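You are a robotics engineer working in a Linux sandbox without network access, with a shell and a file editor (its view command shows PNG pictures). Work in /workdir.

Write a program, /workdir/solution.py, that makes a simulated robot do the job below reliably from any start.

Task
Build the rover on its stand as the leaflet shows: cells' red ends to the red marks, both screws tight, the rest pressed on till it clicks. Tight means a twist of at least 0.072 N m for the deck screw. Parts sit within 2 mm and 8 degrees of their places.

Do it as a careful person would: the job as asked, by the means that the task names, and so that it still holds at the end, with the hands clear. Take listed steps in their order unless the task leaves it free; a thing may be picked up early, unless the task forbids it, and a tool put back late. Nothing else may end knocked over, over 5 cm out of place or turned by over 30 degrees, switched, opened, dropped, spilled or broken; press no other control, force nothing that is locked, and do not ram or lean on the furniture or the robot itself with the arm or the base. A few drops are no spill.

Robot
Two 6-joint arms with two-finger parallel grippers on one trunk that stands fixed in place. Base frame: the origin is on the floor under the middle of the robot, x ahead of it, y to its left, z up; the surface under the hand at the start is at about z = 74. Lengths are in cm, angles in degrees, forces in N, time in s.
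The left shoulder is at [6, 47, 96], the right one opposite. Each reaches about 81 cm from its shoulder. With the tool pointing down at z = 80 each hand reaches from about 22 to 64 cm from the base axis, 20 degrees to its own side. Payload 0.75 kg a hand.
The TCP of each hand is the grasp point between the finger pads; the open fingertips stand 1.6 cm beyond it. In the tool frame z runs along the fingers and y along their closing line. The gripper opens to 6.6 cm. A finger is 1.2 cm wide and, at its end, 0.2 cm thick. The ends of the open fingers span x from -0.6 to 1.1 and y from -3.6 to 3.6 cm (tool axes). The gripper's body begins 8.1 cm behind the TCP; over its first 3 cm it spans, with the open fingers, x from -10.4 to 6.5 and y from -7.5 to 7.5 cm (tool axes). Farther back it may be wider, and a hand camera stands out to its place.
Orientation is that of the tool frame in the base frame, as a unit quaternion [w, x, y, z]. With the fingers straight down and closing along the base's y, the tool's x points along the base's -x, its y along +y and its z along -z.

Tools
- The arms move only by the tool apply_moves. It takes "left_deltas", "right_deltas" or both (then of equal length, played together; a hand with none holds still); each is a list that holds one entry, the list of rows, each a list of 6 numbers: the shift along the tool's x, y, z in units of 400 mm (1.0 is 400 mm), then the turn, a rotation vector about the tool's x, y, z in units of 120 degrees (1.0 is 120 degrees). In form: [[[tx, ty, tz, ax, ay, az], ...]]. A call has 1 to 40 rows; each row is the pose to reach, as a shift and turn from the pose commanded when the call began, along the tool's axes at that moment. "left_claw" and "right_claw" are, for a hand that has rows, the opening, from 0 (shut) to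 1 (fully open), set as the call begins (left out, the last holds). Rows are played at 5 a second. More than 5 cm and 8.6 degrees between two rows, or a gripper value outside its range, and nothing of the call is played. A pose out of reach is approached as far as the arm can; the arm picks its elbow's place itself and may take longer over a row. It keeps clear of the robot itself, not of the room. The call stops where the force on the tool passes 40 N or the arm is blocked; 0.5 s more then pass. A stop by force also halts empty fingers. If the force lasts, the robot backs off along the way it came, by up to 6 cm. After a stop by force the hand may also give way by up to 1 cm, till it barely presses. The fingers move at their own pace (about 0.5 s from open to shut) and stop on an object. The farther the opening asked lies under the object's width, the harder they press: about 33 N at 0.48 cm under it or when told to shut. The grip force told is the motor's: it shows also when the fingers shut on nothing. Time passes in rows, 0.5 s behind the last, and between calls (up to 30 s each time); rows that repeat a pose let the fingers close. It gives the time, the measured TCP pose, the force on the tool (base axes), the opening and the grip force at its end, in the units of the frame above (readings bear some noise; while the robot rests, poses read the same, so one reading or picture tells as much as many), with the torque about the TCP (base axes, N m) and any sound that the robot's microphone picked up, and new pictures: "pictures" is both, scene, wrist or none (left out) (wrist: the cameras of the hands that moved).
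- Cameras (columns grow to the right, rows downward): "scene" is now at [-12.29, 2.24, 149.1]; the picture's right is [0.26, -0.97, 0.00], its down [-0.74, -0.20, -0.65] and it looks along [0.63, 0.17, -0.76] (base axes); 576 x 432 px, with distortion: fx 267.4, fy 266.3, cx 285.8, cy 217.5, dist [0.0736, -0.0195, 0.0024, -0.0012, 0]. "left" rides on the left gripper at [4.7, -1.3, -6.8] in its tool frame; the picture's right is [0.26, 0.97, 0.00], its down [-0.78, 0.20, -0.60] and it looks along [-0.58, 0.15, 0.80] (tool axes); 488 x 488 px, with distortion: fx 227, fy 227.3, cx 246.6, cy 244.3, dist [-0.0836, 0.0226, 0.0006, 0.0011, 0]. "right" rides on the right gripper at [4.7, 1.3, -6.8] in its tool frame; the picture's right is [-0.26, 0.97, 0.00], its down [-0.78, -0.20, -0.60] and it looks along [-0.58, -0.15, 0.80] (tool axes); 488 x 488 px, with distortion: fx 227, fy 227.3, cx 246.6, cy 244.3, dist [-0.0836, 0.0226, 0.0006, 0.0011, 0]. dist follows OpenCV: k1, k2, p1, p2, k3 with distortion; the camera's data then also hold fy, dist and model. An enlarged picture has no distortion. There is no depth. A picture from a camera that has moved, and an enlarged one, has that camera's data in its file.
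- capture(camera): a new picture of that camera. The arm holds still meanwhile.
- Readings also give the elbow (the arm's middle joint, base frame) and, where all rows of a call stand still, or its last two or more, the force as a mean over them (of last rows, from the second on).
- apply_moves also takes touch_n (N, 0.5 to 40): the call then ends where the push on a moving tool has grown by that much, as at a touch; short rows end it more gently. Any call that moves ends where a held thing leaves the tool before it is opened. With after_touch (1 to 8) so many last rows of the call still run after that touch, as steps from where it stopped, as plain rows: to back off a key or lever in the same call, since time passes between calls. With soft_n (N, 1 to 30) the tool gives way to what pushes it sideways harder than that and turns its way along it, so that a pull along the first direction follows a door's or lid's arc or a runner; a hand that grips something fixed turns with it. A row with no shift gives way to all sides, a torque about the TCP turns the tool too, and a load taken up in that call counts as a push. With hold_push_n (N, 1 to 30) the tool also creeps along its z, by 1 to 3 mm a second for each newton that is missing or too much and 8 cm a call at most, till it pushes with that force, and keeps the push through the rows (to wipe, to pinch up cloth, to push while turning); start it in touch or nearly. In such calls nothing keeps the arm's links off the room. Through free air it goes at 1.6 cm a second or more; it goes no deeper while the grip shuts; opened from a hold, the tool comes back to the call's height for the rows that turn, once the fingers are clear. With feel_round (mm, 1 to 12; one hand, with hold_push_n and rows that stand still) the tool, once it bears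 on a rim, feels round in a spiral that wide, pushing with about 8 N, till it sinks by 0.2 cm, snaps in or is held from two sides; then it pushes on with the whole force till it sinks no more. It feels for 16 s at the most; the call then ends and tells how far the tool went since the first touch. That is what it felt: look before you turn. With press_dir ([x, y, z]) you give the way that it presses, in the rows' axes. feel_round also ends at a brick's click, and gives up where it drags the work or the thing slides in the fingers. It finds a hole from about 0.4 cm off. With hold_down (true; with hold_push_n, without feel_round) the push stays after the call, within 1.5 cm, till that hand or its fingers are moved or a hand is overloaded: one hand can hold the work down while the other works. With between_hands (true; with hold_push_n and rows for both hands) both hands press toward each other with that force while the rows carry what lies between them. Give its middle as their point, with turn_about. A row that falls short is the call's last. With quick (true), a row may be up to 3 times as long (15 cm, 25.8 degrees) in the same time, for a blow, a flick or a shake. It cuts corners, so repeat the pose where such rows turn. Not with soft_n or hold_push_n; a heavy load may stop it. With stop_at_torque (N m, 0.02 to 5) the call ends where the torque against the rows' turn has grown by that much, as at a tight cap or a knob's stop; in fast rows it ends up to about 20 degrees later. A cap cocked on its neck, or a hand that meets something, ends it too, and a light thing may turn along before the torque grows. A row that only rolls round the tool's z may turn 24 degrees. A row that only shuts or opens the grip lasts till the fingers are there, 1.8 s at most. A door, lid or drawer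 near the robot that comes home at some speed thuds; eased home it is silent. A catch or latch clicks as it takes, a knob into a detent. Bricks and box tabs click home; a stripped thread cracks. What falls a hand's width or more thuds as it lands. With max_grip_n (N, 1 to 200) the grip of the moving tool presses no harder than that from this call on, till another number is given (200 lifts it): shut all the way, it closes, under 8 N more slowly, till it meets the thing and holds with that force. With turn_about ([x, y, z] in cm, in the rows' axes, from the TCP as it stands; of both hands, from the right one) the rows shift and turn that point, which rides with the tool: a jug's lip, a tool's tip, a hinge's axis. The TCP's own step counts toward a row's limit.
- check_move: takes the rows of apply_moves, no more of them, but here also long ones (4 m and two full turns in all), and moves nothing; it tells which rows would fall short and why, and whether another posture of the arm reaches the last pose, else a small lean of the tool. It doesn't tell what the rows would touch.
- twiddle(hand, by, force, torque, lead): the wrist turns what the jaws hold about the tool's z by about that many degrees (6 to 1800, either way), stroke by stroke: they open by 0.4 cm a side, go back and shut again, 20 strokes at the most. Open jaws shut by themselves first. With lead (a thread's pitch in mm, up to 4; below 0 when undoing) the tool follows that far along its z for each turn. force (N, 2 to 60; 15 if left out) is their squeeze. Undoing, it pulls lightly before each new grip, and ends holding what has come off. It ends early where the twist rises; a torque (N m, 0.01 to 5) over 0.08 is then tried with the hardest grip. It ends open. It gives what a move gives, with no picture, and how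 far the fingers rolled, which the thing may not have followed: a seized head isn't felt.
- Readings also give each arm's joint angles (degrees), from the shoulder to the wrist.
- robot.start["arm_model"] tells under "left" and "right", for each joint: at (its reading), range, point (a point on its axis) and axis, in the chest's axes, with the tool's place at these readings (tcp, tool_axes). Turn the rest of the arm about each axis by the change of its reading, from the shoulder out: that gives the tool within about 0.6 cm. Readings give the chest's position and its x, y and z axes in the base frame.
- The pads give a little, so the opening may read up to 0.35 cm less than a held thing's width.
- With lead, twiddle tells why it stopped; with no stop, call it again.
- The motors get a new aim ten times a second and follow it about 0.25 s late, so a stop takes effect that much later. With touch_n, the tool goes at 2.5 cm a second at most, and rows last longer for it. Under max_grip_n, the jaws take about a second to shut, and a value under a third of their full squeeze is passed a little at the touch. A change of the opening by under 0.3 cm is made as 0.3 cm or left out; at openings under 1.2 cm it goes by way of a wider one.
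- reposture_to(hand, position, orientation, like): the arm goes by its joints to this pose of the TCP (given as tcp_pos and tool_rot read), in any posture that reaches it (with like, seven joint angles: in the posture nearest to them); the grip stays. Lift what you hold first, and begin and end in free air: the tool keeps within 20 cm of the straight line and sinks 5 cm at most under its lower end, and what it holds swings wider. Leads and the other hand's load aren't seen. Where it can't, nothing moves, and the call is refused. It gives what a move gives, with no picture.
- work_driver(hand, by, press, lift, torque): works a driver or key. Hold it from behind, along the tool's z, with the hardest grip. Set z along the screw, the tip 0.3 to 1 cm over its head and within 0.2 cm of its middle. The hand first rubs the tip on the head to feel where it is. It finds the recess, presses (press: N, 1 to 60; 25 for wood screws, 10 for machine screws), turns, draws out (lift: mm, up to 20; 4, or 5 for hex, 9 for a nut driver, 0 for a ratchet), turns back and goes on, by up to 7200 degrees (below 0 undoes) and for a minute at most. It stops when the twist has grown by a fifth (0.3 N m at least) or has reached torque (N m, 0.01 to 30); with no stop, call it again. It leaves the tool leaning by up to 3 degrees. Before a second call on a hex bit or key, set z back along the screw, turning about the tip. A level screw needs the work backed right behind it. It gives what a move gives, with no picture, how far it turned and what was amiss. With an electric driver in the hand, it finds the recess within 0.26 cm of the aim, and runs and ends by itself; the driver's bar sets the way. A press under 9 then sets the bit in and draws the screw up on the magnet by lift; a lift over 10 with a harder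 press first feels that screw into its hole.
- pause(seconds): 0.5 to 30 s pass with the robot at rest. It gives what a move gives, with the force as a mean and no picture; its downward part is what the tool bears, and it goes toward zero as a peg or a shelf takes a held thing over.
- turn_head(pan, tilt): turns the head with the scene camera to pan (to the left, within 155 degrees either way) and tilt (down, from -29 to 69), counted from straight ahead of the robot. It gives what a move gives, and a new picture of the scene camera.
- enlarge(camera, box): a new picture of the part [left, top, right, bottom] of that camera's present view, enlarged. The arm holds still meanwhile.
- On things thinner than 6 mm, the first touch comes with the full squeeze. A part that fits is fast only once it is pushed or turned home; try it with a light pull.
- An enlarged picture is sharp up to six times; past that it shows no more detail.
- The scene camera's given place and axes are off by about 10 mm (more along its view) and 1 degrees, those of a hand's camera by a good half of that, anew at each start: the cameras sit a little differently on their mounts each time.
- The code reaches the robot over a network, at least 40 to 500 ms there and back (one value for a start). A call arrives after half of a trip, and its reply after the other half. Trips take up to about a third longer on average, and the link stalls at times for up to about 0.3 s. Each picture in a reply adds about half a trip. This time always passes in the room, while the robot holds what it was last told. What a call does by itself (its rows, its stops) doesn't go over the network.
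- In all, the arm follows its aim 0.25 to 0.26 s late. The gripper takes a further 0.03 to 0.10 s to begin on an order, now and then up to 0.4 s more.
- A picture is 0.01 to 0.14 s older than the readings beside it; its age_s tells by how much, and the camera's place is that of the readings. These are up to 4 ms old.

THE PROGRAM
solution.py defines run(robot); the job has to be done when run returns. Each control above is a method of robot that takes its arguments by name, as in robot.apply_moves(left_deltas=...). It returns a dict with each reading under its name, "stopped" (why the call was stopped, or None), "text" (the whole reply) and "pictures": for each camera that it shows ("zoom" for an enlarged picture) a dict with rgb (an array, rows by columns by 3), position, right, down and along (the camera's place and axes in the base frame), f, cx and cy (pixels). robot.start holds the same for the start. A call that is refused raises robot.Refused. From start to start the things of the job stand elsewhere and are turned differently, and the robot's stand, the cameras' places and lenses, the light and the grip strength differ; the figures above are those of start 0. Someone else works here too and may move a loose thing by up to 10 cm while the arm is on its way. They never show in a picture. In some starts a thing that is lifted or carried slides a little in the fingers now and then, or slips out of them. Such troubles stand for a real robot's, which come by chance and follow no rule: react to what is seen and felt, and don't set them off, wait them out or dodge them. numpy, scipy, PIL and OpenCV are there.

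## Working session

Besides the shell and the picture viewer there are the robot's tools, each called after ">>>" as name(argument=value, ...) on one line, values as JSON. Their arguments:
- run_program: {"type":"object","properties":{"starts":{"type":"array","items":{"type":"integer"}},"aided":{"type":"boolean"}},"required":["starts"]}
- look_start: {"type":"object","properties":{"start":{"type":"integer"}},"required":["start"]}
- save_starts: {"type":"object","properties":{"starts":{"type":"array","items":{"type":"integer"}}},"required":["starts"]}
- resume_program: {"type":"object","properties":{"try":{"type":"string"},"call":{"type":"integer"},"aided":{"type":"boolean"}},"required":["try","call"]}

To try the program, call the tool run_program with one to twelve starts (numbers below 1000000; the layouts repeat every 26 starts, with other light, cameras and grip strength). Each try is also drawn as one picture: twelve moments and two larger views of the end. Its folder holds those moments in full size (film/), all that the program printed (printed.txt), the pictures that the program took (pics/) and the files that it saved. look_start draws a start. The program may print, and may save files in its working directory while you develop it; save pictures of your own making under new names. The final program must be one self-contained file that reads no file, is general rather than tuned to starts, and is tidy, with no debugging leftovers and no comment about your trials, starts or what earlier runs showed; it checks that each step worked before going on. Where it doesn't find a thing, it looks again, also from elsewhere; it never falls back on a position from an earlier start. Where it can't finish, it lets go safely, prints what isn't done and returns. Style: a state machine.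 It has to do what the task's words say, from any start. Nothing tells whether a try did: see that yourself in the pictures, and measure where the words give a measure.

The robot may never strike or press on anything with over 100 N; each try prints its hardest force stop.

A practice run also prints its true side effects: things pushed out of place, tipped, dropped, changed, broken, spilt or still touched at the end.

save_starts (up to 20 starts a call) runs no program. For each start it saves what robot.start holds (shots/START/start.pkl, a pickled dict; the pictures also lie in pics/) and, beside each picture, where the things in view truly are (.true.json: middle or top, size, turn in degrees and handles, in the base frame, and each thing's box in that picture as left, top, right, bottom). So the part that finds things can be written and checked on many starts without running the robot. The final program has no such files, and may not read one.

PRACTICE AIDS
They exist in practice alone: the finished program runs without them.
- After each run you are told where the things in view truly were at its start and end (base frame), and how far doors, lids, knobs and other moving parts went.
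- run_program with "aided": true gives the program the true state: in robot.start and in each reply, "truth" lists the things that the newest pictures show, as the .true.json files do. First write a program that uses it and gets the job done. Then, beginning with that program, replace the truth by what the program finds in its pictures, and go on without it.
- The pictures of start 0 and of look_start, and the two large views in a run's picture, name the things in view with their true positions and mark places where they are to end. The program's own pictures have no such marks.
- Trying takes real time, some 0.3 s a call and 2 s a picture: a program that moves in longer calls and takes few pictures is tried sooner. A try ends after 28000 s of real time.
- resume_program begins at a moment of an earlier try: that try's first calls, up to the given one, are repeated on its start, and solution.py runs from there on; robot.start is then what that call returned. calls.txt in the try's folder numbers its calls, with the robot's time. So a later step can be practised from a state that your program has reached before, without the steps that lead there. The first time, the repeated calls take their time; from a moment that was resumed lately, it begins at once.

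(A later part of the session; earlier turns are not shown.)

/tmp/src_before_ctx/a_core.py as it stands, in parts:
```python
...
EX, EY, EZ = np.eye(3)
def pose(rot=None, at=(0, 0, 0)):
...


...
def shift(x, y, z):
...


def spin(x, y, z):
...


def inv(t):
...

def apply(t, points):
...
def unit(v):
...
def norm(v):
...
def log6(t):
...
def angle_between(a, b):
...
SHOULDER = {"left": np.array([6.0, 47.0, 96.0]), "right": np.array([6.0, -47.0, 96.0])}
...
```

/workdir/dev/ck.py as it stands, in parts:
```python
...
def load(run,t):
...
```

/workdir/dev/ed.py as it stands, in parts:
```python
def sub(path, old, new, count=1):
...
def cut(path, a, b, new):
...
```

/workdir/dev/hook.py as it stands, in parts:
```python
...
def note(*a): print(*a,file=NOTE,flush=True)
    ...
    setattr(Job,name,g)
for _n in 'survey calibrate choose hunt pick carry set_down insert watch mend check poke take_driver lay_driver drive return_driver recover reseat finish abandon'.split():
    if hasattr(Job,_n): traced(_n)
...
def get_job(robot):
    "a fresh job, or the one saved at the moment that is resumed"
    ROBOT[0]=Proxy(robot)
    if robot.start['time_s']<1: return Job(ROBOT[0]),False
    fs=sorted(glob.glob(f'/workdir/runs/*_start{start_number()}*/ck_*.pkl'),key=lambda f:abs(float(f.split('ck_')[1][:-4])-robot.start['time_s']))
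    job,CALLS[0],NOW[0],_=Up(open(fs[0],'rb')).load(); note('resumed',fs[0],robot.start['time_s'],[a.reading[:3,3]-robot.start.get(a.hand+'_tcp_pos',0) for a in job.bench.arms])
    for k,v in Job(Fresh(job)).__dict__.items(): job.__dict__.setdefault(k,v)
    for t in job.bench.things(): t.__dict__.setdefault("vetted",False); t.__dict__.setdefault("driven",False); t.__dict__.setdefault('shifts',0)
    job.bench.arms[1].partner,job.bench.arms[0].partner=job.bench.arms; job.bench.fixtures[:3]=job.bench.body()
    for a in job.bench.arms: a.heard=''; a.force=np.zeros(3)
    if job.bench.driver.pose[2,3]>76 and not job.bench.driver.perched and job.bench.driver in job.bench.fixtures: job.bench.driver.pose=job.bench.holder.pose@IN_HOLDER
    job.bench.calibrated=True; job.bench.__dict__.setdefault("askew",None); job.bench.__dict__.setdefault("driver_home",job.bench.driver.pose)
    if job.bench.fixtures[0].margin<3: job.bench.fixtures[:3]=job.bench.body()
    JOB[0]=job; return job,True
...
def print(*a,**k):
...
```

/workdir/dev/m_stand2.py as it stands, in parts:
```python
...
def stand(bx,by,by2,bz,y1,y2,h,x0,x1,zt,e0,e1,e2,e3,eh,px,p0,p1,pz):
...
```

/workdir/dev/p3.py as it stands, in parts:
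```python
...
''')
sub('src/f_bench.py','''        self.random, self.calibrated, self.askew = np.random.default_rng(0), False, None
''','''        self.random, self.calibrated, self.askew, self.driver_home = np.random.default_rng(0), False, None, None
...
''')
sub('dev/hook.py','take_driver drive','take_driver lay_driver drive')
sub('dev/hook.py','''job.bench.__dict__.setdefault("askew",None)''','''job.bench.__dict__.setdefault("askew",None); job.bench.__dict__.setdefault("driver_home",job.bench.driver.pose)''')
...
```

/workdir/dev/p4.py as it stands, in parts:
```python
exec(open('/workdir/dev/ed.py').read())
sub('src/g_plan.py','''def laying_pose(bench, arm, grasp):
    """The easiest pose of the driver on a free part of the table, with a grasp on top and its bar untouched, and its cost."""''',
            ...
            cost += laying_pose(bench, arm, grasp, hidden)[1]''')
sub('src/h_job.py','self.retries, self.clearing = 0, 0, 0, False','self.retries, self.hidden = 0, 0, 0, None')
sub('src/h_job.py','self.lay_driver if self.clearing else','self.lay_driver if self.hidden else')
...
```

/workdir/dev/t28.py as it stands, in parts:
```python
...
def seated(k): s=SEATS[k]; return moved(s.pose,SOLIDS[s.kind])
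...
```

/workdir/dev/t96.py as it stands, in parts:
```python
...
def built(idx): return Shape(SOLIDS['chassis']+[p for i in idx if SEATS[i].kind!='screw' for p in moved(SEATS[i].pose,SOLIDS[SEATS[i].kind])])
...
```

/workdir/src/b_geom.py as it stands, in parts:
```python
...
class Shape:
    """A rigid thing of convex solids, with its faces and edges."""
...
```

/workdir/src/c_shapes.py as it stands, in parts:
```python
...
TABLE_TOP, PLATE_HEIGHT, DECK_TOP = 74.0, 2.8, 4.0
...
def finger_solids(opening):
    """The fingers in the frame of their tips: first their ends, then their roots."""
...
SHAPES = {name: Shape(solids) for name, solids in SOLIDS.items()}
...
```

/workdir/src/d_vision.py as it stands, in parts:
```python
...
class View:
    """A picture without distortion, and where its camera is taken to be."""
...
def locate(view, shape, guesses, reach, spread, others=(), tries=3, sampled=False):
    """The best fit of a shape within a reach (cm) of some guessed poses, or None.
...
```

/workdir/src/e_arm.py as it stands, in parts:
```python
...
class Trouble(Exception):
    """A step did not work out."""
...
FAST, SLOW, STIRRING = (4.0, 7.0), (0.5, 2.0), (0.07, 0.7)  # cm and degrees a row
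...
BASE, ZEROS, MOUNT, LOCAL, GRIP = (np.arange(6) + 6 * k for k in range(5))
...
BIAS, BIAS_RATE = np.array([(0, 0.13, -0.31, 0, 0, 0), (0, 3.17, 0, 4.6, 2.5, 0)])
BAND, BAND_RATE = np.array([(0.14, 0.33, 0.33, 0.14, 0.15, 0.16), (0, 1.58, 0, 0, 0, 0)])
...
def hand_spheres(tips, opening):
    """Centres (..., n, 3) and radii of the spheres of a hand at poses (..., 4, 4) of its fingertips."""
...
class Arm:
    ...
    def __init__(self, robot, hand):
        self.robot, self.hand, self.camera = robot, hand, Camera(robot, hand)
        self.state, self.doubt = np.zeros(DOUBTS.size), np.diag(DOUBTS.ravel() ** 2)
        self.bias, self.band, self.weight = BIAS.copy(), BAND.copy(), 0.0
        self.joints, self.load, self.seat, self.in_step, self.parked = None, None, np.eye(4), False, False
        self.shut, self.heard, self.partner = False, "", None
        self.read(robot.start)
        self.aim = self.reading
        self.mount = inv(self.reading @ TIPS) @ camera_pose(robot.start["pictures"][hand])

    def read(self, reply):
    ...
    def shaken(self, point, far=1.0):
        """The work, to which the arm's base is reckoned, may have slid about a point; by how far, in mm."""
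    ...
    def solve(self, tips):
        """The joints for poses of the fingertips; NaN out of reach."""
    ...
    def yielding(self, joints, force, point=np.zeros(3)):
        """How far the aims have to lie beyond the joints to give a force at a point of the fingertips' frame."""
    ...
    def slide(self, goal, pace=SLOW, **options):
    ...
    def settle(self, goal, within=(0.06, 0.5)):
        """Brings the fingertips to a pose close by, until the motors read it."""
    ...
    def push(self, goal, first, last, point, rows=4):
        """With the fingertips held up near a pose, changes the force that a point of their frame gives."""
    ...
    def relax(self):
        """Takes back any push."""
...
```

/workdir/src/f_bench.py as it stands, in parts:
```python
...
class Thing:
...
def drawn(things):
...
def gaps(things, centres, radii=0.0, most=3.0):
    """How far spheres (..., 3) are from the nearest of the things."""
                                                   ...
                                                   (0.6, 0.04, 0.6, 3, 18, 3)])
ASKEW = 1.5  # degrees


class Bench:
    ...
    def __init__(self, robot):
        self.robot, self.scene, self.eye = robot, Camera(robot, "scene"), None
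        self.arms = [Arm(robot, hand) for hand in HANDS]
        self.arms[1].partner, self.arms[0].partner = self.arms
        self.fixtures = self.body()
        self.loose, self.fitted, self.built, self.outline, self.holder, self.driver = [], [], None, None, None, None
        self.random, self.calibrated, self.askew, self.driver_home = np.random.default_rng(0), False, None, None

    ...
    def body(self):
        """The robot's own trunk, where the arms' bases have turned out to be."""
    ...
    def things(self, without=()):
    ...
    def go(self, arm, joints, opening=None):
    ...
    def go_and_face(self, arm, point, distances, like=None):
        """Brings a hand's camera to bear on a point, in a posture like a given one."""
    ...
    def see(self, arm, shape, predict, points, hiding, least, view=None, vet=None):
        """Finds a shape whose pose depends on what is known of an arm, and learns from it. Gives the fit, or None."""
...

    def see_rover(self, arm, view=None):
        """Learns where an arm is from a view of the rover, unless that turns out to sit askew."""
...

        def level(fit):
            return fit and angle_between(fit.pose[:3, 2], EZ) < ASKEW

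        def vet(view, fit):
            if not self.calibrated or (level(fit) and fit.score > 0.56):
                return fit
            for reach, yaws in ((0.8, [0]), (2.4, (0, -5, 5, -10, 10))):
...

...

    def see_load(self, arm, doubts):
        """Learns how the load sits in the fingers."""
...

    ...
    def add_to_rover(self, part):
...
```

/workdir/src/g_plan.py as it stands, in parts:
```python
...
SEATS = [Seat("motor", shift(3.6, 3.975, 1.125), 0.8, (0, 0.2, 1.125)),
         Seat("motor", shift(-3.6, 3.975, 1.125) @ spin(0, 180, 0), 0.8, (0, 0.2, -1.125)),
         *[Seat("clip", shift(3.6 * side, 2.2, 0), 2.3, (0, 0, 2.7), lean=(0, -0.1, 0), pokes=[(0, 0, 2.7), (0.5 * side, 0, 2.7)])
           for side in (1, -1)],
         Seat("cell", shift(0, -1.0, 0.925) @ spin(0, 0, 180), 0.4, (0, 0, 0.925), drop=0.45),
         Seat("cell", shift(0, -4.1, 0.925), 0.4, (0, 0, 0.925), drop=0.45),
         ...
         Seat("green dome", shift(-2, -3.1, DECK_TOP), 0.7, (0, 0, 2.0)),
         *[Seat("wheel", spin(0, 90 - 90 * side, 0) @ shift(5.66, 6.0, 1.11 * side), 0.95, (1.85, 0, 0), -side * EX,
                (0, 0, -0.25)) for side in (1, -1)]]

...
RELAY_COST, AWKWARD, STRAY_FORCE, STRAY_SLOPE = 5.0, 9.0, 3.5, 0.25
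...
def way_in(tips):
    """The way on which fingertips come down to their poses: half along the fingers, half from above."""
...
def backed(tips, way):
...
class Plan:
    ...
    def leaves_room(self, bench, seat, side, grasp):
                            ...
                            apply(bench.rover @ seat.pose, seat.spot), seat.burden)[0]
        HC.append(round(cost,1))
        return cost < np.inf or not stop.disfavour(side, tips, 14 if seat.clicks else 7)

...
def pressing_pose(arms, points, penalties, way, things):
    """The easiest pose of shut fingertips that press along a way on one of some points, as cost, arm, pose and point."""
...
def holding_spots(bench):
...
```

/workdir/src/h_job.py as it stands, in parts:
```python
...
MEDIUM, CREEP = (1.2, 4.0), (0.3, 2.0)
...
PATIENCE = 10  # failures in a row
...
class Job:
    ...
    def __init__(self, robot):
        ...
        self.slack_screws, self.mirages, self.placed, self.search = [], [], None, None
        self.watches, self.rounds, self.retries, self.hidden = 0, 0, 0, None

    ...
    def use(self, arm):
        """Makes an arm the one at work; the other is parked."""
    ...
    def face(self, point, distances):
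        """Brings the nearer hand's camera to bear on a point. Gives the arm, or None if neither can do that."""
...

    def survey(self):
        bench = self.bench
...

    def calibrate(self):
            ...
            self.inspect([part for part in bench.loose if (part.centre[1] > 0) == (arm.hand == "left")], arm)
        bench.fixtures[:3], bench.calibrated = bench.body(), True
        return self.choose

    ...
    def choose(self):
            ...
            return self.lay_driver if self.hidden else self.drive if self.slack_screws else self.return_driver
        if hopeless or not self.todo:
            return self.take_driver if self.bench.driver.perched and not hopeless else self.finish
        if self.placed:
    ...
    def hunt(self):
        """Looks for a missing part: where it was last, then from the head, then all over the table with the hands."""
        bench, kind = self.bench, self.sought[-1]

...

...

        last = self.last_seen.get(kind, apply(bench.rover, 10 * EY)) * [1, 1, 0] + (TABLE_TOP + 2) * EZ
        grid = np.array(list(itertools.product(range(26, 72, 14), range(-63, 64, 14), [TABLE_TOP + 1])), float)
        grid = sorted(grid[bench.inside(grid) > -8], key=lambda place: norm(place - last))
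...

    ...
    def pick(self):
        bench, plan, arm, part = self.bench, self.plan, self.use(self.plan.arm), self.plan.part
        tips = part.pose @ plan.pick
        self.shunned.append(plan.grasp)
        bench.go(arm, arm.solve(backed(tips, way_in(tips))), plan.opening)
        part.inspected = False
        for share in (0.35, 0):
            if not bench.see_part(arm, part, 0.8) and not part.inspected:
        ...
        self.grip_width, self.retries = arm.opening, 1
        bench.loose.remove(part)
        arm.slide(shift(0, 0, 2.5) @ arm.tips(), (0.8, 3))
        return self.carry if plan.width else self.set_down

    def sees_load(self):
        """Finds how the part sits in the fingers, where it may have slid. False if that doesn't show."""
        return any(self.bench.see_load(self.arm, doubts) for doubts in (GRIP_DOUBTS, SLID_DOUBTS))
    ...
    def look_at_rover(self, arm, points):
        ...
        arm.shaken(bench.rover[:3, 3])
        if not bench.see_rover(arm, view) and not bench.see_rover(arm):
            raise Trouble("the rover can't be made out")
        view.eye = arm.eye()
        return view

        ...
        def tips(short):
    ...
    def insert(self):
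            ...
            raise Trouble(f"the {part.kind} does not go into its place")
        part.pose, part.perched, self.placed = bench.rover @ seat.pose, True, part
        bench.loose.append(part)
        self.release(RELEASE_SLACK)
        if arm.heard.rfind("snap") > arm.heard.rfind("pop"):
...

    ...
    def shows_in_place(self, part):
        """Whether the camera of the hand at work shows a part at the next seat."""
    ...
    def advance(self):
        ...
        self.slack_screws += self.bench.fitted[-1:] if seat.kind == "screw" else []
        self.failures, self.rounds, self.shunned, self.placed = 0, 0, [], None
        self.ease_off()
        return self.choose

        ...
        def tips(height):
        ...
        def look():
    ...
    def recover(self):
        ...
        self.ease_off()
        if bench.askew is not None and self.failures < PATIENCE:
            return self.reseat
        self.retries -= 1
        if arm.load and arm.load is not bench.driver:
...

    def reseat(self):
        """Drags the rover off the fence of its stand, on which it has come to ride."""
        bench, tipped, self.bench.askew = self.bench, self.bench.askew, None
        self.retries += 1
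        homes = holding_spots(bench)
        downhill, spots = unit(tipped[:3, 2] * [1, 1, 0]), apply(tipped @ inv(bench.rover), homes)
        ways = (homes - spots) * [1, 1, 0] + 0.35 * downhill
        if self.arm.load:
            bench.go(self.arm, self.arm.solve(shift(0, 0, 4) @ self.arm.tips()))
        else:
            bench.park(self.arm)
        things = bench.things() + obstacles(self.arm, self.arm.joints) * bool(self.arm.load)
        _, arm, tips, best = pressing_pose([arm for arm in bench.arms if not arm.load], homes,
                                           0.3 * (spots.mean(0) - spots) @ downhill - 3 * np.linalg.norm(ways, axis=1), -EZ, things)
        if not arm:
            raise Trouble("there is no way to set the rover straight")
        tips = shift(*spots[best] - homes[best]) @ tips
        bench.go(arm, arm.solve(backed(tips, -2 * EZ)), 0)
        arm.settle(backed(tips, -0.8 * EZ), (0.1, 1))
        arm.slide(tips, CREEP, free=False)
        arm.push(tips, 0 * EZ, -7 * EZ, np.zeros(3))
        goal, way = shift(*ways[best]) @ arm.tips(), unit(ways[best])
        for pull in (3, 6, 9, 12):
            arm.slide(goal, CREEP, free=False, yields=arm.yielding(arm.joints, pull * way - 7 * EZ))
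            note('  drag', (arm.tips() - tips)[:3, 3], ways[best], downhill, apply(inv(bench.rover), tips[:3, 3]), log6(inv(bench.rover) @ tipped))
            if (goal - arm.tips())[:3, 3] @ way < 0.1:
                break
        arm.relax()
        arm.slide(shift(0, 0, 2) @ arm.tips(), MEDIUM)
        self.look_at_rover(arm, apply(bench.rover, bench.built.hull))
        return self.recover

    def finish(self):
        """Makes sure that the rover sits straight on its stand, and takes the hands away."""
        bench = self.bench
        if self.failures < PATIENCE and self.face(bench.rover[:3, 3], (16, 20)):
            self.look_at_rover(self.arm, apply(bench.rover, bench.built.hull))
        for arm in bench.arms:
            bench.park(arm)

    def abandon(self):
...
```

```bash
cd /workdir && for r in 052_start13 067_start56 067_start70 068_start128; do echo == $r; grep -v "CK call" runs/$r/notes.txt | grep -B9 -A8 -m1 "askew" | cut -c1-140; done
```

```text
== 052_start13
   #229 shield 0.81 sh1.00 [0.   0.06 0.1  0.35 0.66 0.04] n1 r0.8 0.1s
carry t1575 w822 shield
   #230 shield 0.77 sh0.96 [ 0.04  0.02  0.09  0.61  1.06 -0.45] n7 r0.9 0.2s
   #231 shield 0.77 sh0.96 [ 0.04  0.02  0.09  0.61  1.06 -0.44] n25 r0.9 0.4s
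   #232 shield 0.74 sh0.95 [ 0.04  0.02  0.07  0.51 -0.68 -0.08] n7 r0.9 0.2s
   #233 shield 0.74 sh0.95 [ 0.04  0.02  0.07  0.5  -0.69 -0.07] n25 r0.9 0.5s
insert t1580 w826 shield
   #234 built 0.72 sh0.63 [-0.07  0.03  0.19  1.79  0.16  0.08] n7 r0.7 0.3s
   #235 built 0.79 sh0.63 [-0.07  0.03  0.19  1.83  0.17  0.09] n9 r0.8 0.7s
  !! Trouble('the rover sits askew on its stand')
recover t1580 w828 shield
reseat t1583 w828 shield
  drag [ 0.57 -0.79 -0.06] [ 0.1  -0.46  0.  ] [ 0.09 -1.    0.  ] [ 3.92 -0.81  0.44] [-0.11 -0.07  0.19 -0.15  1.83  0.09]
   #236 built 0.65 sh0.82 [-0.05  0.03  0.18  2.28  0.1  -0.17] n7 r0.7 0.4s
   #237 built 0.65 sh0.82 [-0.05  0.03  0.18  2.28  0.1  -0.16] n25 r0.7 1.2s
   #238 built 0.75 sh0.82 [-0.05  0.03  0.18  2.29  0.1  -0.15] n9 r0.8 0.6s
  !! Trouble('the rover sits askew on its stand')
recover t1610 w844 shield
== 067_start56
  hold 11 [ 4.27 -3.46  0.43] 60
   #71 built 0.69 sh0.92 [-0.2   0.34 -0.1  -0.41  0.04 -0.6 ] n7 r0.8 0.6s
   #72 built 0.42 sh0.13 [-0.05 -0.07  0.88  1.   -0.92 -0.12] n7 r0.7 1.2s
   #73 built 0.44 sh0.13 [-0.05 -0.07  0.9   0.99 -0.52  0.07] n25 r0.7 2.0s
   #74 built 0.81 sh0.13 [-0.26 -0.05  0.49  0.25 -5.64 -0.46] n9 r0.8 0.9s
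   #75 built 0.81 sh0.13 [-0.26 -0.05  0.49  0.19 -5.7  -0.45] n45 r2.4 1.8s
   #76 built 0.29 sh0.22 [-0.03  0.03  0.35  1.25 -2.74  2.32] n7 r0.7 0.8s
   #77 built 0.20 sh0.25 [-0.3  -0.04  0.5   0.19 -5.47 -0.57] n25 r0.7 2.0s
   #78 built 0.79 sh0.25 [-0.3  -0.04  0.5   0.05 -5.64 -0.63] n9 r0.8 1.2s
  !! Trouble('the rover sits askew on its stand')
recover t370 w296 motor
reseat t386 w302 motor
  drag [-0.2  -0.22 -0.36] [-0.2 -0.   0. ] [-1. -0.  0.] [ 4.36 -3.48  0.45] [ 0.04 -0.12  0.48  5.64 -0.04 -0.63]
   #79 built 0.64 sh0.73 [ 0.2  -0.4   0.28 -2.1  -0.16 -0.61] n7 r0.8 0.6s
   #80 built 0.64 sh0.73 [ 0.2  -0.4   0.28 -2.1  -0.15 -0.6 ] n25 r0.8 2.2s
   #81 built 0.74 sh0.73 [ 0.2  -0.4   0.28 -2.11 -0.16 -0.61] n9 r0.8 1.7s
  !! Trouble('the rover sits askew on its stand')
recover t413 w319 motor
== 067_start70
recover t1694 w1758 controller
choose t1704 w1766 controller
drive t1704 w1766 controller
   #252 driver 0.88 sh0.57 [ 0.03  0.01  0.03 -0.26  0.1   0.69] n7 r1.0 0.2s
   #253 bit -1.00 sh0.00 [ 0.  0.  0. -0.  0. -0.] n7 r2.5 0.0s
   #254 bit 0.70 sh0.58 [-0.53 -0.35 -0.01 -1.25  2.6   0.14] n25 r2.5 0.1s
   #255 built 0.05 sh0.79 [ 0.33 -0.02  0.31  0.17  5.84  0.27] n7 r0.7 1.0s
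   #256 built 0.52 sh0.81 [-0.1   0.03 -0.02  0.15  0.31 -0.44] n25 r0.7 1.4s
   #257 built 0.72 sh0.80 [ 0.33 -0.01  0.3   0.17  6.02  0.33] n9 r0.8 0.9s
  !! Trouble('the rover sits askew on its stand')
recover t1710 w1777 controller
  draw 0.07 [-0.11  0.3   0.98] [  5.2  13.5 -11.3]
  drawn 2.2 [-0.15  0.22  2.09] [-3.5 -8.9 -4.8]
reseat t1722 w1787 controller
  drag [-0.28  0.15 -0.49] [-0.16  0.02  0.  ] [ 1.   -0.03  0.  ] [-1.14 -1.11  4.7 ] [ 0.01  0.09  0.31 -6.03  0.12  0.33]
   #258 built 0.78 sh0.65 [-0.07  0.    0.    0.05 -0.04  0.02] n7 r0.7 0.3s
recover t1754 w1814 controller
choose t1762 w1817 controller
== 068_start128
pick t2060 w1284 sonar right cost 1.2 direct True sonar tilt 0>0 w4.5 at [ 33. -15.  76.]
   #311 sonar 0.88 sh1.00 [-0.02 -0.03 -0.04 -0.08  0.3  -0.08] n1 r0.8 0.1s
   #312 sonar 0.90 sh1.00 [-0.    0.01 -0.02 -0.06  0.24 -0.06] n1 r0.8 0.1s
carry t2086 w1293 sonar
   #313 sonar 0.93 sh0.95 [ 0.02 -0.07 -0.03 -0.19  0.46 -0.08] n7 r0.9 0.2s
   #314 sonar 0.95 sh0.96 [-0.01  0.   -0.02  0.02 -0.1  -0.12] n7 r0.9 0.2s
insert t2103 w1301 sonar
   #315 built 0.79 sh0.66 [ 0.13 -0.06  0.21  0.02 -1.5   0.76] n7 r0.8 0.5s
   #316 built 0.84 sh0.65 [ 0.13 -0.07  0.21  0.03 -1.53  0.74] n9 r0.8 0.9s
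  !! Trouble('the rover sits askew on its stand')
recover t2103 w1303 sonar
reseat t2105 w1303 sonar
  drag [-0.56  0.25 -0.21] [-0.51  0.06  0.  ] [-1.   -0.02  0.  ] [-3.9  -0.71  0.52] [0.06 0.21 0.22 1.53 0.01 0.74]
   #317 built 0.77 sh0.78 [ 0.01  0.02 -0.02  0.06  0.04 -0.39] n7 r0.7 0.3s
recover t2131 w1317 sonar
carry t2141 w1321 sonar
   #318 sonar 0.94 sh0.96 [-0.01  0.   -0.01  0.01 -0.05 -0.01] n7 r0.9 0.2s
   #319 sonar 0.95 sh0.96 [ 0.    0.    0.    0.02  0.05 -0.01] n7 r0.9 0.2s
```

```bash
cd /workdir && python3 - <<'E'
exec(open('/workdir/dev/ed.py').read())
sub('src/g_plan.py','''        HC.append(round(cost,1))
        return cost < np.inf or''','''        return cost < 2 * AWKWARD or''')
cut('src/f_bench.py','''    def see_rover(self, arm, view=None):''','''    def see_load(''','''    def find_rover(self, arm, view, reach):
        """A clear fit of the rover that allows for its having tipped, slid within a reach and turned; or None."""
        hiding, yaws = self.hiding(arm) + drawn(self.loose), 5 * np.arange(-int(reach), int(reach) + 1)
        tilts = (0, -3, 3, -7, 7, -11, 11)[:3 if reach < 1 else None]
        guesses = [self.rover @ spin(x, y, z) for z, x, y in itertools.product(yaws, tilts, tilts[:5])]
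        fit = locate(view, self.built, guesses, reach, (reach, reach, 0.6, 4, 4, 4), hiding, 8)
        if fit and reach > 1:
            guesses = [fit.pose @ spin(x, y, 0) for x, y in itertools.product(tilts[:3], repeat=2)]
            fit = locate(view, self.built, guesses, 0.8, (0.8, 0.8, 0.6, 4, 4, 4), hiding, 6, True)
        return fit if fit and fit.score > 0.6 and fit.share > 0.2 else None

    def see_rover(self, arm, view=None):
        """Learns where an arm is from a view of the rover, unless that seems to sit askew."""
        eye, rover = arm.eye(), self.rover

        def vet(view, fit):
            if not self.calibrated or (level(fit) and fit.score > 0.56):
                return fit
            found = self.find_rover(arm, view, 0.8)
            if level(found):
                arm.shaken(rover[:3, 3], 2.4)
            self.doubted |= bool(found) and not level(found)
            return fit if level(fit) and (level(found) or not found) else None

        return self.see(arm, self.built, lambda state: eye @ inv(arm.eye(state)) @ rover, apply(rover, self.built.hull),
                        self.hiding(arm) + drawn(self.loose), 0.56, view, vet)

''')
sub('src/f_bench.py','''ASKEW = 1.5  # degrees
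''','''

def level(fit):
    return bool(fit) and angle_between(fit.pose[:3, 2], EZ) < 1.5
''')
sub('src/f_bench.py','self.calibrated, self.askew, self.driver_home = np.random.default_rng(0), False, None, None','self.calibrated, self.doubted, self.driver_home = np.random.default_rng(0), False, False, None')
E
cat > dev/t102.py <<'E'
exec(open('/workdir/dev/ck.py').read())
job=load('069_start120',2208); b=job.bench
class A: pass
for run,n in [('069_start120',k) for k in (276,281,307,333,356,381)]+[('069_start104',183),('069_start104',194),('067_start70',257),('067_start56',75),('067_start56',81),('068_start128',316),('068_start96',143)]:
    d=pickle.load(open(f'/workdir/runs/{run}/o/{n:04d}.pkl','rb'))
    v=View(cv2.imdecode(d['jpg'],1).astype(np.float32)/255*1.5,d['focal'],d['centre'],d['eye'])
    oth=[]; k=0; tips=[]
    for name,p in d['others']:
        if name in SHAPES: oth.append((SHAPES[name],p))
        elif name=='fingers':
            side=int((d['eye'][:3,3]-p[:3,3])@(d['eye'][:3,3]-p[:3,3])<11**2); tips.append(p)
    for i,p in enumerate(tips):
        best=min(d['opening'],key=lambda o:o) if i>=2 else None
        op=d['opening'][0] if p[1,2]<0 else d['opening'][1]
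        oth.append((Shape(finger_solids(op)[i%2]),p))
    b.fitted=[]; b.add_to_rover(Thing('chassis',d['rover'])); b.fitted+=[Thing(s.kind,d['rover']@s.pose) for s in SEATS[:d['done']-1]]; b.add_to_rover(b.fitted.pop())
    b.loose=[]; b.hiding=lambda arm:oth
    for reach in (0.8,3.0):
        t0=time.time(); f=b.find_rover(None,v,reach); print(run,n,reach,f and (round(f.score,2),round(f.share,2),log6(inv(b.rover)@f.pose)),round(time.time()-t0,1))
E
python3 dev/t102.py
```

```text
069_start120 276 0.8 (np.float64(0.74), np.float64(0.23), array([ 1.51,  0.17,  0.36,  0.36,  0.06, -4.06])) 0.4
069_start120 276 3.0 (np.float64(0.77), np.float64(0.23), array([ 1.52,  0.17,  0.37,  0.32, -0.01, -3.99])) 2.7
069_start120 281 0.8 (np.float64(0.72), np.float64(0.85), array([ 1.48,  0.27,  0.37,  0.53, -0.4 , -4.2 ])) 0.2
069_start120 281 3.0 (np.float64(0.7), np.float64(0.86), array([ 1.48,  0.27,  0.37,  0.53, -0.41, -4.2 ])) 2.1
069_start120 307 0.8 None 0.4
069_start120 307 3.0 (np.float64(0.76), np.float64(0.88), array([ 1.68,  0.22,  0.36,  1.56, -2.07, -5.61])) 2.5
069_start120 333 0.8 (np.float64(0.81), np.float64(0.27), array([ 0.11,  0.09,  0.21,  1.27, -2.37, -1.31])) 0.6
069_start120 333 3.0 (np.float64(0.82), np.float64(0.27), array([ 0.1 ,  0.1 ,  0.21,  1.26, -2.41, -1.39])) 2.1
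069_start120 356 0.8 None 0.2
069_start120 356 3.0 None 2.7
069_start120 381 0.8 (np.float64(0.82), np.float64(0.57), array([ 0.07, -0.02,  0.13,  0.21, -2.12,  0.33])) 0.5
069_start120 381 3.0 (np.float64(0.82), np.float64(0.58), array([ 0.07, -0.03,  0.13,  0.17, -2.11,  0.34])) 2.8
069_start104 183 0.8 None 0.4
069_start104 183 3.0 (np.float64(0.8), np.float64(0.64), array([ -0.13,  -1.11,   0.79, -12.3 ,   0.26,  -0.36])) 2.1
069_start104 194 0.8 (np.float64(0.66), np.float64(0.65), array([-0.1 , -1.13,  0.59, -9.27,  0.33, -0.35])) 0.5
069_start104 194 3.0 (np.float64(0.8), np.float64(0.62), array([ -0.15,  -1.18,   0.74, -11.43,   0.46,  -0.95])) 2.1
067_start70 257 0.8 (np.float64(0.73), np.float64(0.8), array([ 0.01,  0.09,  0.31, -6.03,  0.11,  0.32])) 0.7
067_start70 257 3.0 (np.float64(0.74), np.float64(0.79), array([ 0.01,  0.09,  0.31, -6.02,  0.09,  0.33])) 2.8
067_start56 75 0.8 None 0.3
067_start56 75 3.0 None 1.4
067_start56 81 0.8 (np.float64(0.72), np.float64(0.73), array([ 0.47,  0.2 ,  0.28,  0.14, -2.11, -0.61])) 0.7
067_start56 81 3.0 (np.float64(0.73), np.float64(0.73), array([ 0.47,  0.2 ,  0.28,  0.13, -2.1 , -0.6 ])) 2.2
068_start128 316 0.8 (np.float64(0.84), np.float64(0.66), array([ 0.07,  0.22,  0.22,  1.56, -0.  ,  0.74])) 0.4
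068_start128 316 3.0 (np.float64(0.84), np.float64(0.66), array([ 0.07,  0.21,  0.22,  1.51, -0.01,  0.74])) 2.6
068_start96 143 0.8 None 0.5
068_start96 143 3.0 None 2.0
```

```bash
cd /workdir && python3 - <<'E'
exec(open('/workdir/dev/ed.py').read())
sub('src/f_bench.py','''

def level(fit):
    return bool(fit) and angle_between(fit.pose[:3, 2], EZ) < 1.5
''','')
sub('src/f_bench.py','''    def see_rover(self, arm, view=None):''','''    def seated(self, fit):
        """Whether a fit shows the rover level, and within the fence of its stand."""
        return bool(fit) and angle_between(fit.pose[:3, 2], EZ) < 1.5 and norm((fit.pose - self.rover)[:3, 3]) < 1

    def see_rover(self, arm, view=None):''')
cut('src/f_bench.py','''            if not self.calibrated or (level(fit)''','''        return self.see(arm, self.built''','''            if not self.calibrated or (self.seated(fit) and fit.score > 0.56):
                return fit
            found = self.find_rover(arm, view, 0.8)
            if self.seated(found):
                arm.shaken(rover[:3, 3], 2.4)
            elif found:
                self.doubted, fit = True, None
            return fit if self.seated(fit) else None

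''')
# the arm remembers what it knew while the rover was surely in place
sub('src/e_arm.py','''        self.bias, self.band, self.weight = BIAS.copy(), BAND.copy(), 0.0''','''        self.bias, self.band, self.weight, self.trusted = BIAS.copy(), BAND.copy(), 0.0, self.state.copy()''')
sub('src/h_job.py','''        bench.fixtures[:3], bench.calibrated = bench.body(), True
''','''            arm.trusted = arm.state.copy()
        bench.fixtures[:3], bench.calibrated = bench.body(), True
''')
sub('src/h_job.py','''        self.failures, self.rounds, self.shunned, self.placed = 0, 0, [], None
''','''        self.failures, self.rounds, self.shunned, self.placed = 0, 0, [], None
        self.arm.trusted = self.arm.state.copy()
''')
sub('src/h_job.py','''        if not bench.see_rover(arm, view) and not bench.see_rover(arm):
            raise Trouble("the rover can't be made out")''','''        if not bench.see_rover(arm, view) and not bench.see_rover(arm):
            bench.doubted = True
            raise Trouble("the rover doesn't show where it should be")''')
sub('src/h_job.py','''        if hopeless or not self.todo:
''','''        if self.bench.doubted and not hopeless:
            return self.reseat
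        if hopeless or not self.todo:
''')
sub('src/h_job.py','''        if bench.askew is not None and self.failures < PATIENCE:
            return self.reseat
''','''        if bench.doubted and arm.load and self.retries > 0 and self.failures < PATIENCE:
            return self.reseat
''')
cut('src/h_job.py','''    def reseat(self):''','''    def finish(self):''','''    def reseat(self):
        """Takes a good look at the rover. If it has come to ride on the fence of its stand, both hands are freed for it."""
        bench, loaded, middle = self.bench, self.arm.load, self.bench.rover[:3, 3]
        for arm in bench.arms:
            arm.state[:GRIP[0]] = arm.trusted[:GRIP[0]]
            arm.shaken(middle, 2.4)
        if loaded:
            bench.go(self.arm, self.arm.solve(shift(0, 0, 5) @ self.arm.tips()))
            self.retries = 0
        arm = self.arm.partner if loaded else self.use(min(bench.arms, key=lambda arm: norm(SHOULDER[arm.hand] - middle)))
        for distance in (14, 10, 18):
            bench.go_and_face(arm, middle, (distance,), arm.joints + bench.random.normal(0, 10 * abs(distance - 14), 6))
            view = arm.camera.look(arm.eye(), apply(bench.rover, bench.built.hull), 3)
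            fit = bench.find_rover(arm, view, 3.0)
            note('  found', fit and (fit.score, fit.share, log6(inv(bench.rover) @ fit.pose)))
            if fit and fit.share > 0.35:
                break
        else:
            raise Trouble("the rover can't be made out")
        if bench.seated(fit):
            bench.doubted, self.retries = False, 1
            bench.see_rover(arm, view)
        self.tipped = fit.pose
        return self.drag if bench.doubted and not loaded else self.recover

    def drag(self):
        """Sets a fingertip on the rover, and drags it off the fence: home, and a little downhill."""
        bench, homes = self.bench, holding_spots(self.bench)
        slope, spots = self.tipped[:3, 2] * [1, 1, 0], apply(self.tipped @ inv(bench.rover), homes)
        ways = (homes - spots) * [1, 1, 0] + 0.35 * slope / max(norm(slope), 0.025)
        lopsided = abs(apply(inv(bench.rover), homes)[:, 0]) * abs(slope @ bench.rover[:3, 1])
        _, arm, tips, best = pressing_pose(bench.arms, homes, 0.3 * (spots.mean(0) - spots) @ unit(slope) + 10 * lopsided
                                           - 3 * np.linalg.norm(ways, axis=1), -EZ, bench.things())
        if not arm:
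            raise Trouble("there is no way to set the rover straight")
        tips, way = shift(*spots[best] - homes[best]) @ tips, unit(ways[best])
        bench.go(self.use(arm), arm.solve(backed(tips, -3 * EZ)), 0)
        arm.settle(backed(tips, -0.8 * EZ), (0.1, 1))
        arm.slide(tips, CREEP, free=False)
        arm.push(tips, 0 * EZ, -7 * EZ, np.zeros(3))
        goal = shift(*ways[best]) @ arm.tips()
        for pull in (3, 6, 9, 12):
            if (goal - arm.tips())[:3, 3] @ way < 0.1 or arm.tips()[2, 3] < homes[best, 2] - 0.4:
                break
            arm.slide(goal, CREEP, free=False, yields=arm.yielding(arm.joints, pull * way - 7 * EZ))
            note('  drag', (arm.tips() - tips)[:3, 3], ways[best], apply(inv(bench.rover), tips[:3, 3]))
        arm.relax()
        arm.slide(shift(0, 0, 3) @ arm.tips(), MEDIUM)
        self.rounds += 3
        return self.choose

''')
sub('src/h_job.py','self.watches, self.rounds, self.retries, self.hidden = 0, 0, 0, None','self.watches, self.rounds, self.retries, self.hidden, self.tipped = 0, 0, 0, None, None')
# a part that was lost near its seat may have dropped into it
sub('src/h_job.py','''        last = self.last_seen.get(kind, apply(bench.rover, 10 * EY)) * [1, 1, 0] + (TABLE_TOP + 2) * EZ
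''','''        last, home = self.last_seen.get(kind, apply(bench.rover, 15 * EY)), Thing(kind, bench.rover @ self.todo[0].pose)
        if (kind == self.todo[0].kind and norm(last - home.centre) < 4 and self.failures < PATIENCE // 2
                and self.face(home.centre, (9, 12)) and self.shows_in_place(home)):
            self.note_placed(home)
            return self.poke if self.todo[0].clicks else self.advance
        last = last * [1, 1, 0] + (TABLE_TOP + 2) * EZ
''')
sub('src/h_job.py','''        """Looks for a missing part: where it was last, then from the head, then all over the table with the hands."""''',
'''        """Looks for a missing part: in its seat, where it was last, from the head, and all over the table with the hands."""''')
sub('src/h_job.py','''        part.pose, part.perched, self.placed = bench.rover @ seat.pose, True, part
        bench.loose.append(part)
''','''        self.note_placed(part)
''')
sub('src/h_job.py','''    def survey(self):''','''    def note_placed(self, part):
        part.pose, part.perched, self.placed = self.bench.rover @ self.todo[0].pose, True, part
        self.bench.loose.append(part)

    def survey(self):''')
# picking on the rover
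sub('src/h_job.py','''            tips = part.pose @ plan.pick
            arm.slide(backed(tips, share * way_in(tips)), MEDIUM if share else SLOW)
''','''            tips = part.pose @ plan.pick
            if gaps(bench.fitted, *hand_spheres(tips, plan.opening)).min() < -0.25:
                raise Trouble(f"the rover is in the way of the hand that reaches for the {part.kind}")
            arm.slide(backed(tips, share * way_in(tips)), MEDIUM if share else SLOW)
''')
sub('src/h_job.py','''        bench.loose.remove(part)
        arm.slide(shift(0, 0, 2.5) @ arm.tips(), (0.8, 3))
''','''        bench.loose.remove(part)
        seat = self.todo[0]
        if part.kind == seat.kind and norm(part.centre - apply(bench.rover @ seat.pose, part.shape.centre)) < 1.2:
            arm.slide(backed(arm.tips(), bench.rover[:3, :3] @ seat.way * (seat.stroke + 0.3)), CREEP, free=False)
        arm.slide(shift(0, 0, 2.5) @ arm.tips(), (0.8, 3))
''')
sub('src/g_plan.py','''-side * EX,
                (0, 0, -0.25)) for side in (1, -1)]]''','''-side * EX,
                (0, 0, -0.25), pokes=[(1.85, 0, 0)] * 3) for side in (1, -1)]]''')
sub('dev/hook.py','recover reseat finish','recover reseat drag finish')
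sub('dev/hook.py','''job.bench.__dict__.setdefault("askew",None);''','''job.bench.__dict__.setdefault("doubted",False); [a.__dict__.setdefault('trusted',a.state.copy()) for a in job.bench.arms];''')
E
grep -n "askew" src/*.py; grep -n "CK call" -A1 runs/069_start104/notes.txt | grep -A1 "CK" | grep -B1 "t11[0-9][0-9]\|t10[0-9][0-9]"; grep -n "CK call" -A1 runs/069_start120/notes.txt | grep -B1 "t2[2-9][0-9][0-9]"
```

```text
src/f_bench.py:381:        """Learns where an arm is from a view of the rover, unless that seems to sit askew."""
src/g_plan.py:228:    """The grasps on a lying part, also askew: it then turns into line as the fingers close."""
src/g_plan.py:230:    tips, askew = [], np.repeat([0, -12, 12, -24, 24], len(straight))[:, None]
src/g_plan.py:231:    for angle in askew[::len(straight), 0]:
src/g_plan.py:235:    penalties = grasps.costs + abs(askew) / 6 + 8 * tips[..., 2, 1] ** 2 + 2 * sum(map(grasps.likeness, shunned))
src/g_plan.py:236:    return Options(bench, tips, grasps.widths + PICK_SLACK + abs(askew) * (0.02 + 0.008 * grasps.widths), penalties,
259:CK call 468
260-choose t1036 w587 screw
--
282:CK call 511
283-choose t1132 w653 screw
--
289:CK call 516
290-choose t1148 w663 screw
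--
296:CK call 524
297-choose t1190 w711 screw
516:CK call 845
517-choose t2208 w1182 wheel
--
544:CK call 896
545-choose t2367 w1289 wheel
--
588:CK call 936
589-choose t2488 w1385 wheel
--
630:CK call 979
631-choose t2667 w1499 wheel
--
666:CK call 1007
667-choose t2761 w1567 wheel
--
721:CK call 1058
722-choose t2900 w1661 wheel
```

```bash
cd /workdir && cat dev/mk.sh && dev/mk.sh hook && wc -l src/* solution.py && python3 -c "import solution" && ls runs | tail -8
```

```text
#!/bin/bash
# mk.sh [dev files...] -> solution.py
cd /workdir; cat src/*.py $(for f in "$@"; do echo dev/$f.py; done) > solution.py; python3 -c "import ast;ast.parse(open('solution.py').read())" && wc -l solution.py
3297 solution.py
   178 src/a_core.py
   167 src/b_geom.py
   212 src/c_shapes.py
   445 src/d_vision.py
   323 src/e_arm.py
   456 src/f_bench.py
   577 src/g_plan.py
   835 src/h_job.py
  3297 solution.py
  6490 total
068_start128
068_start82
068_start90
068_start96
069_start104
069_start105
069_start118
069_start120
```

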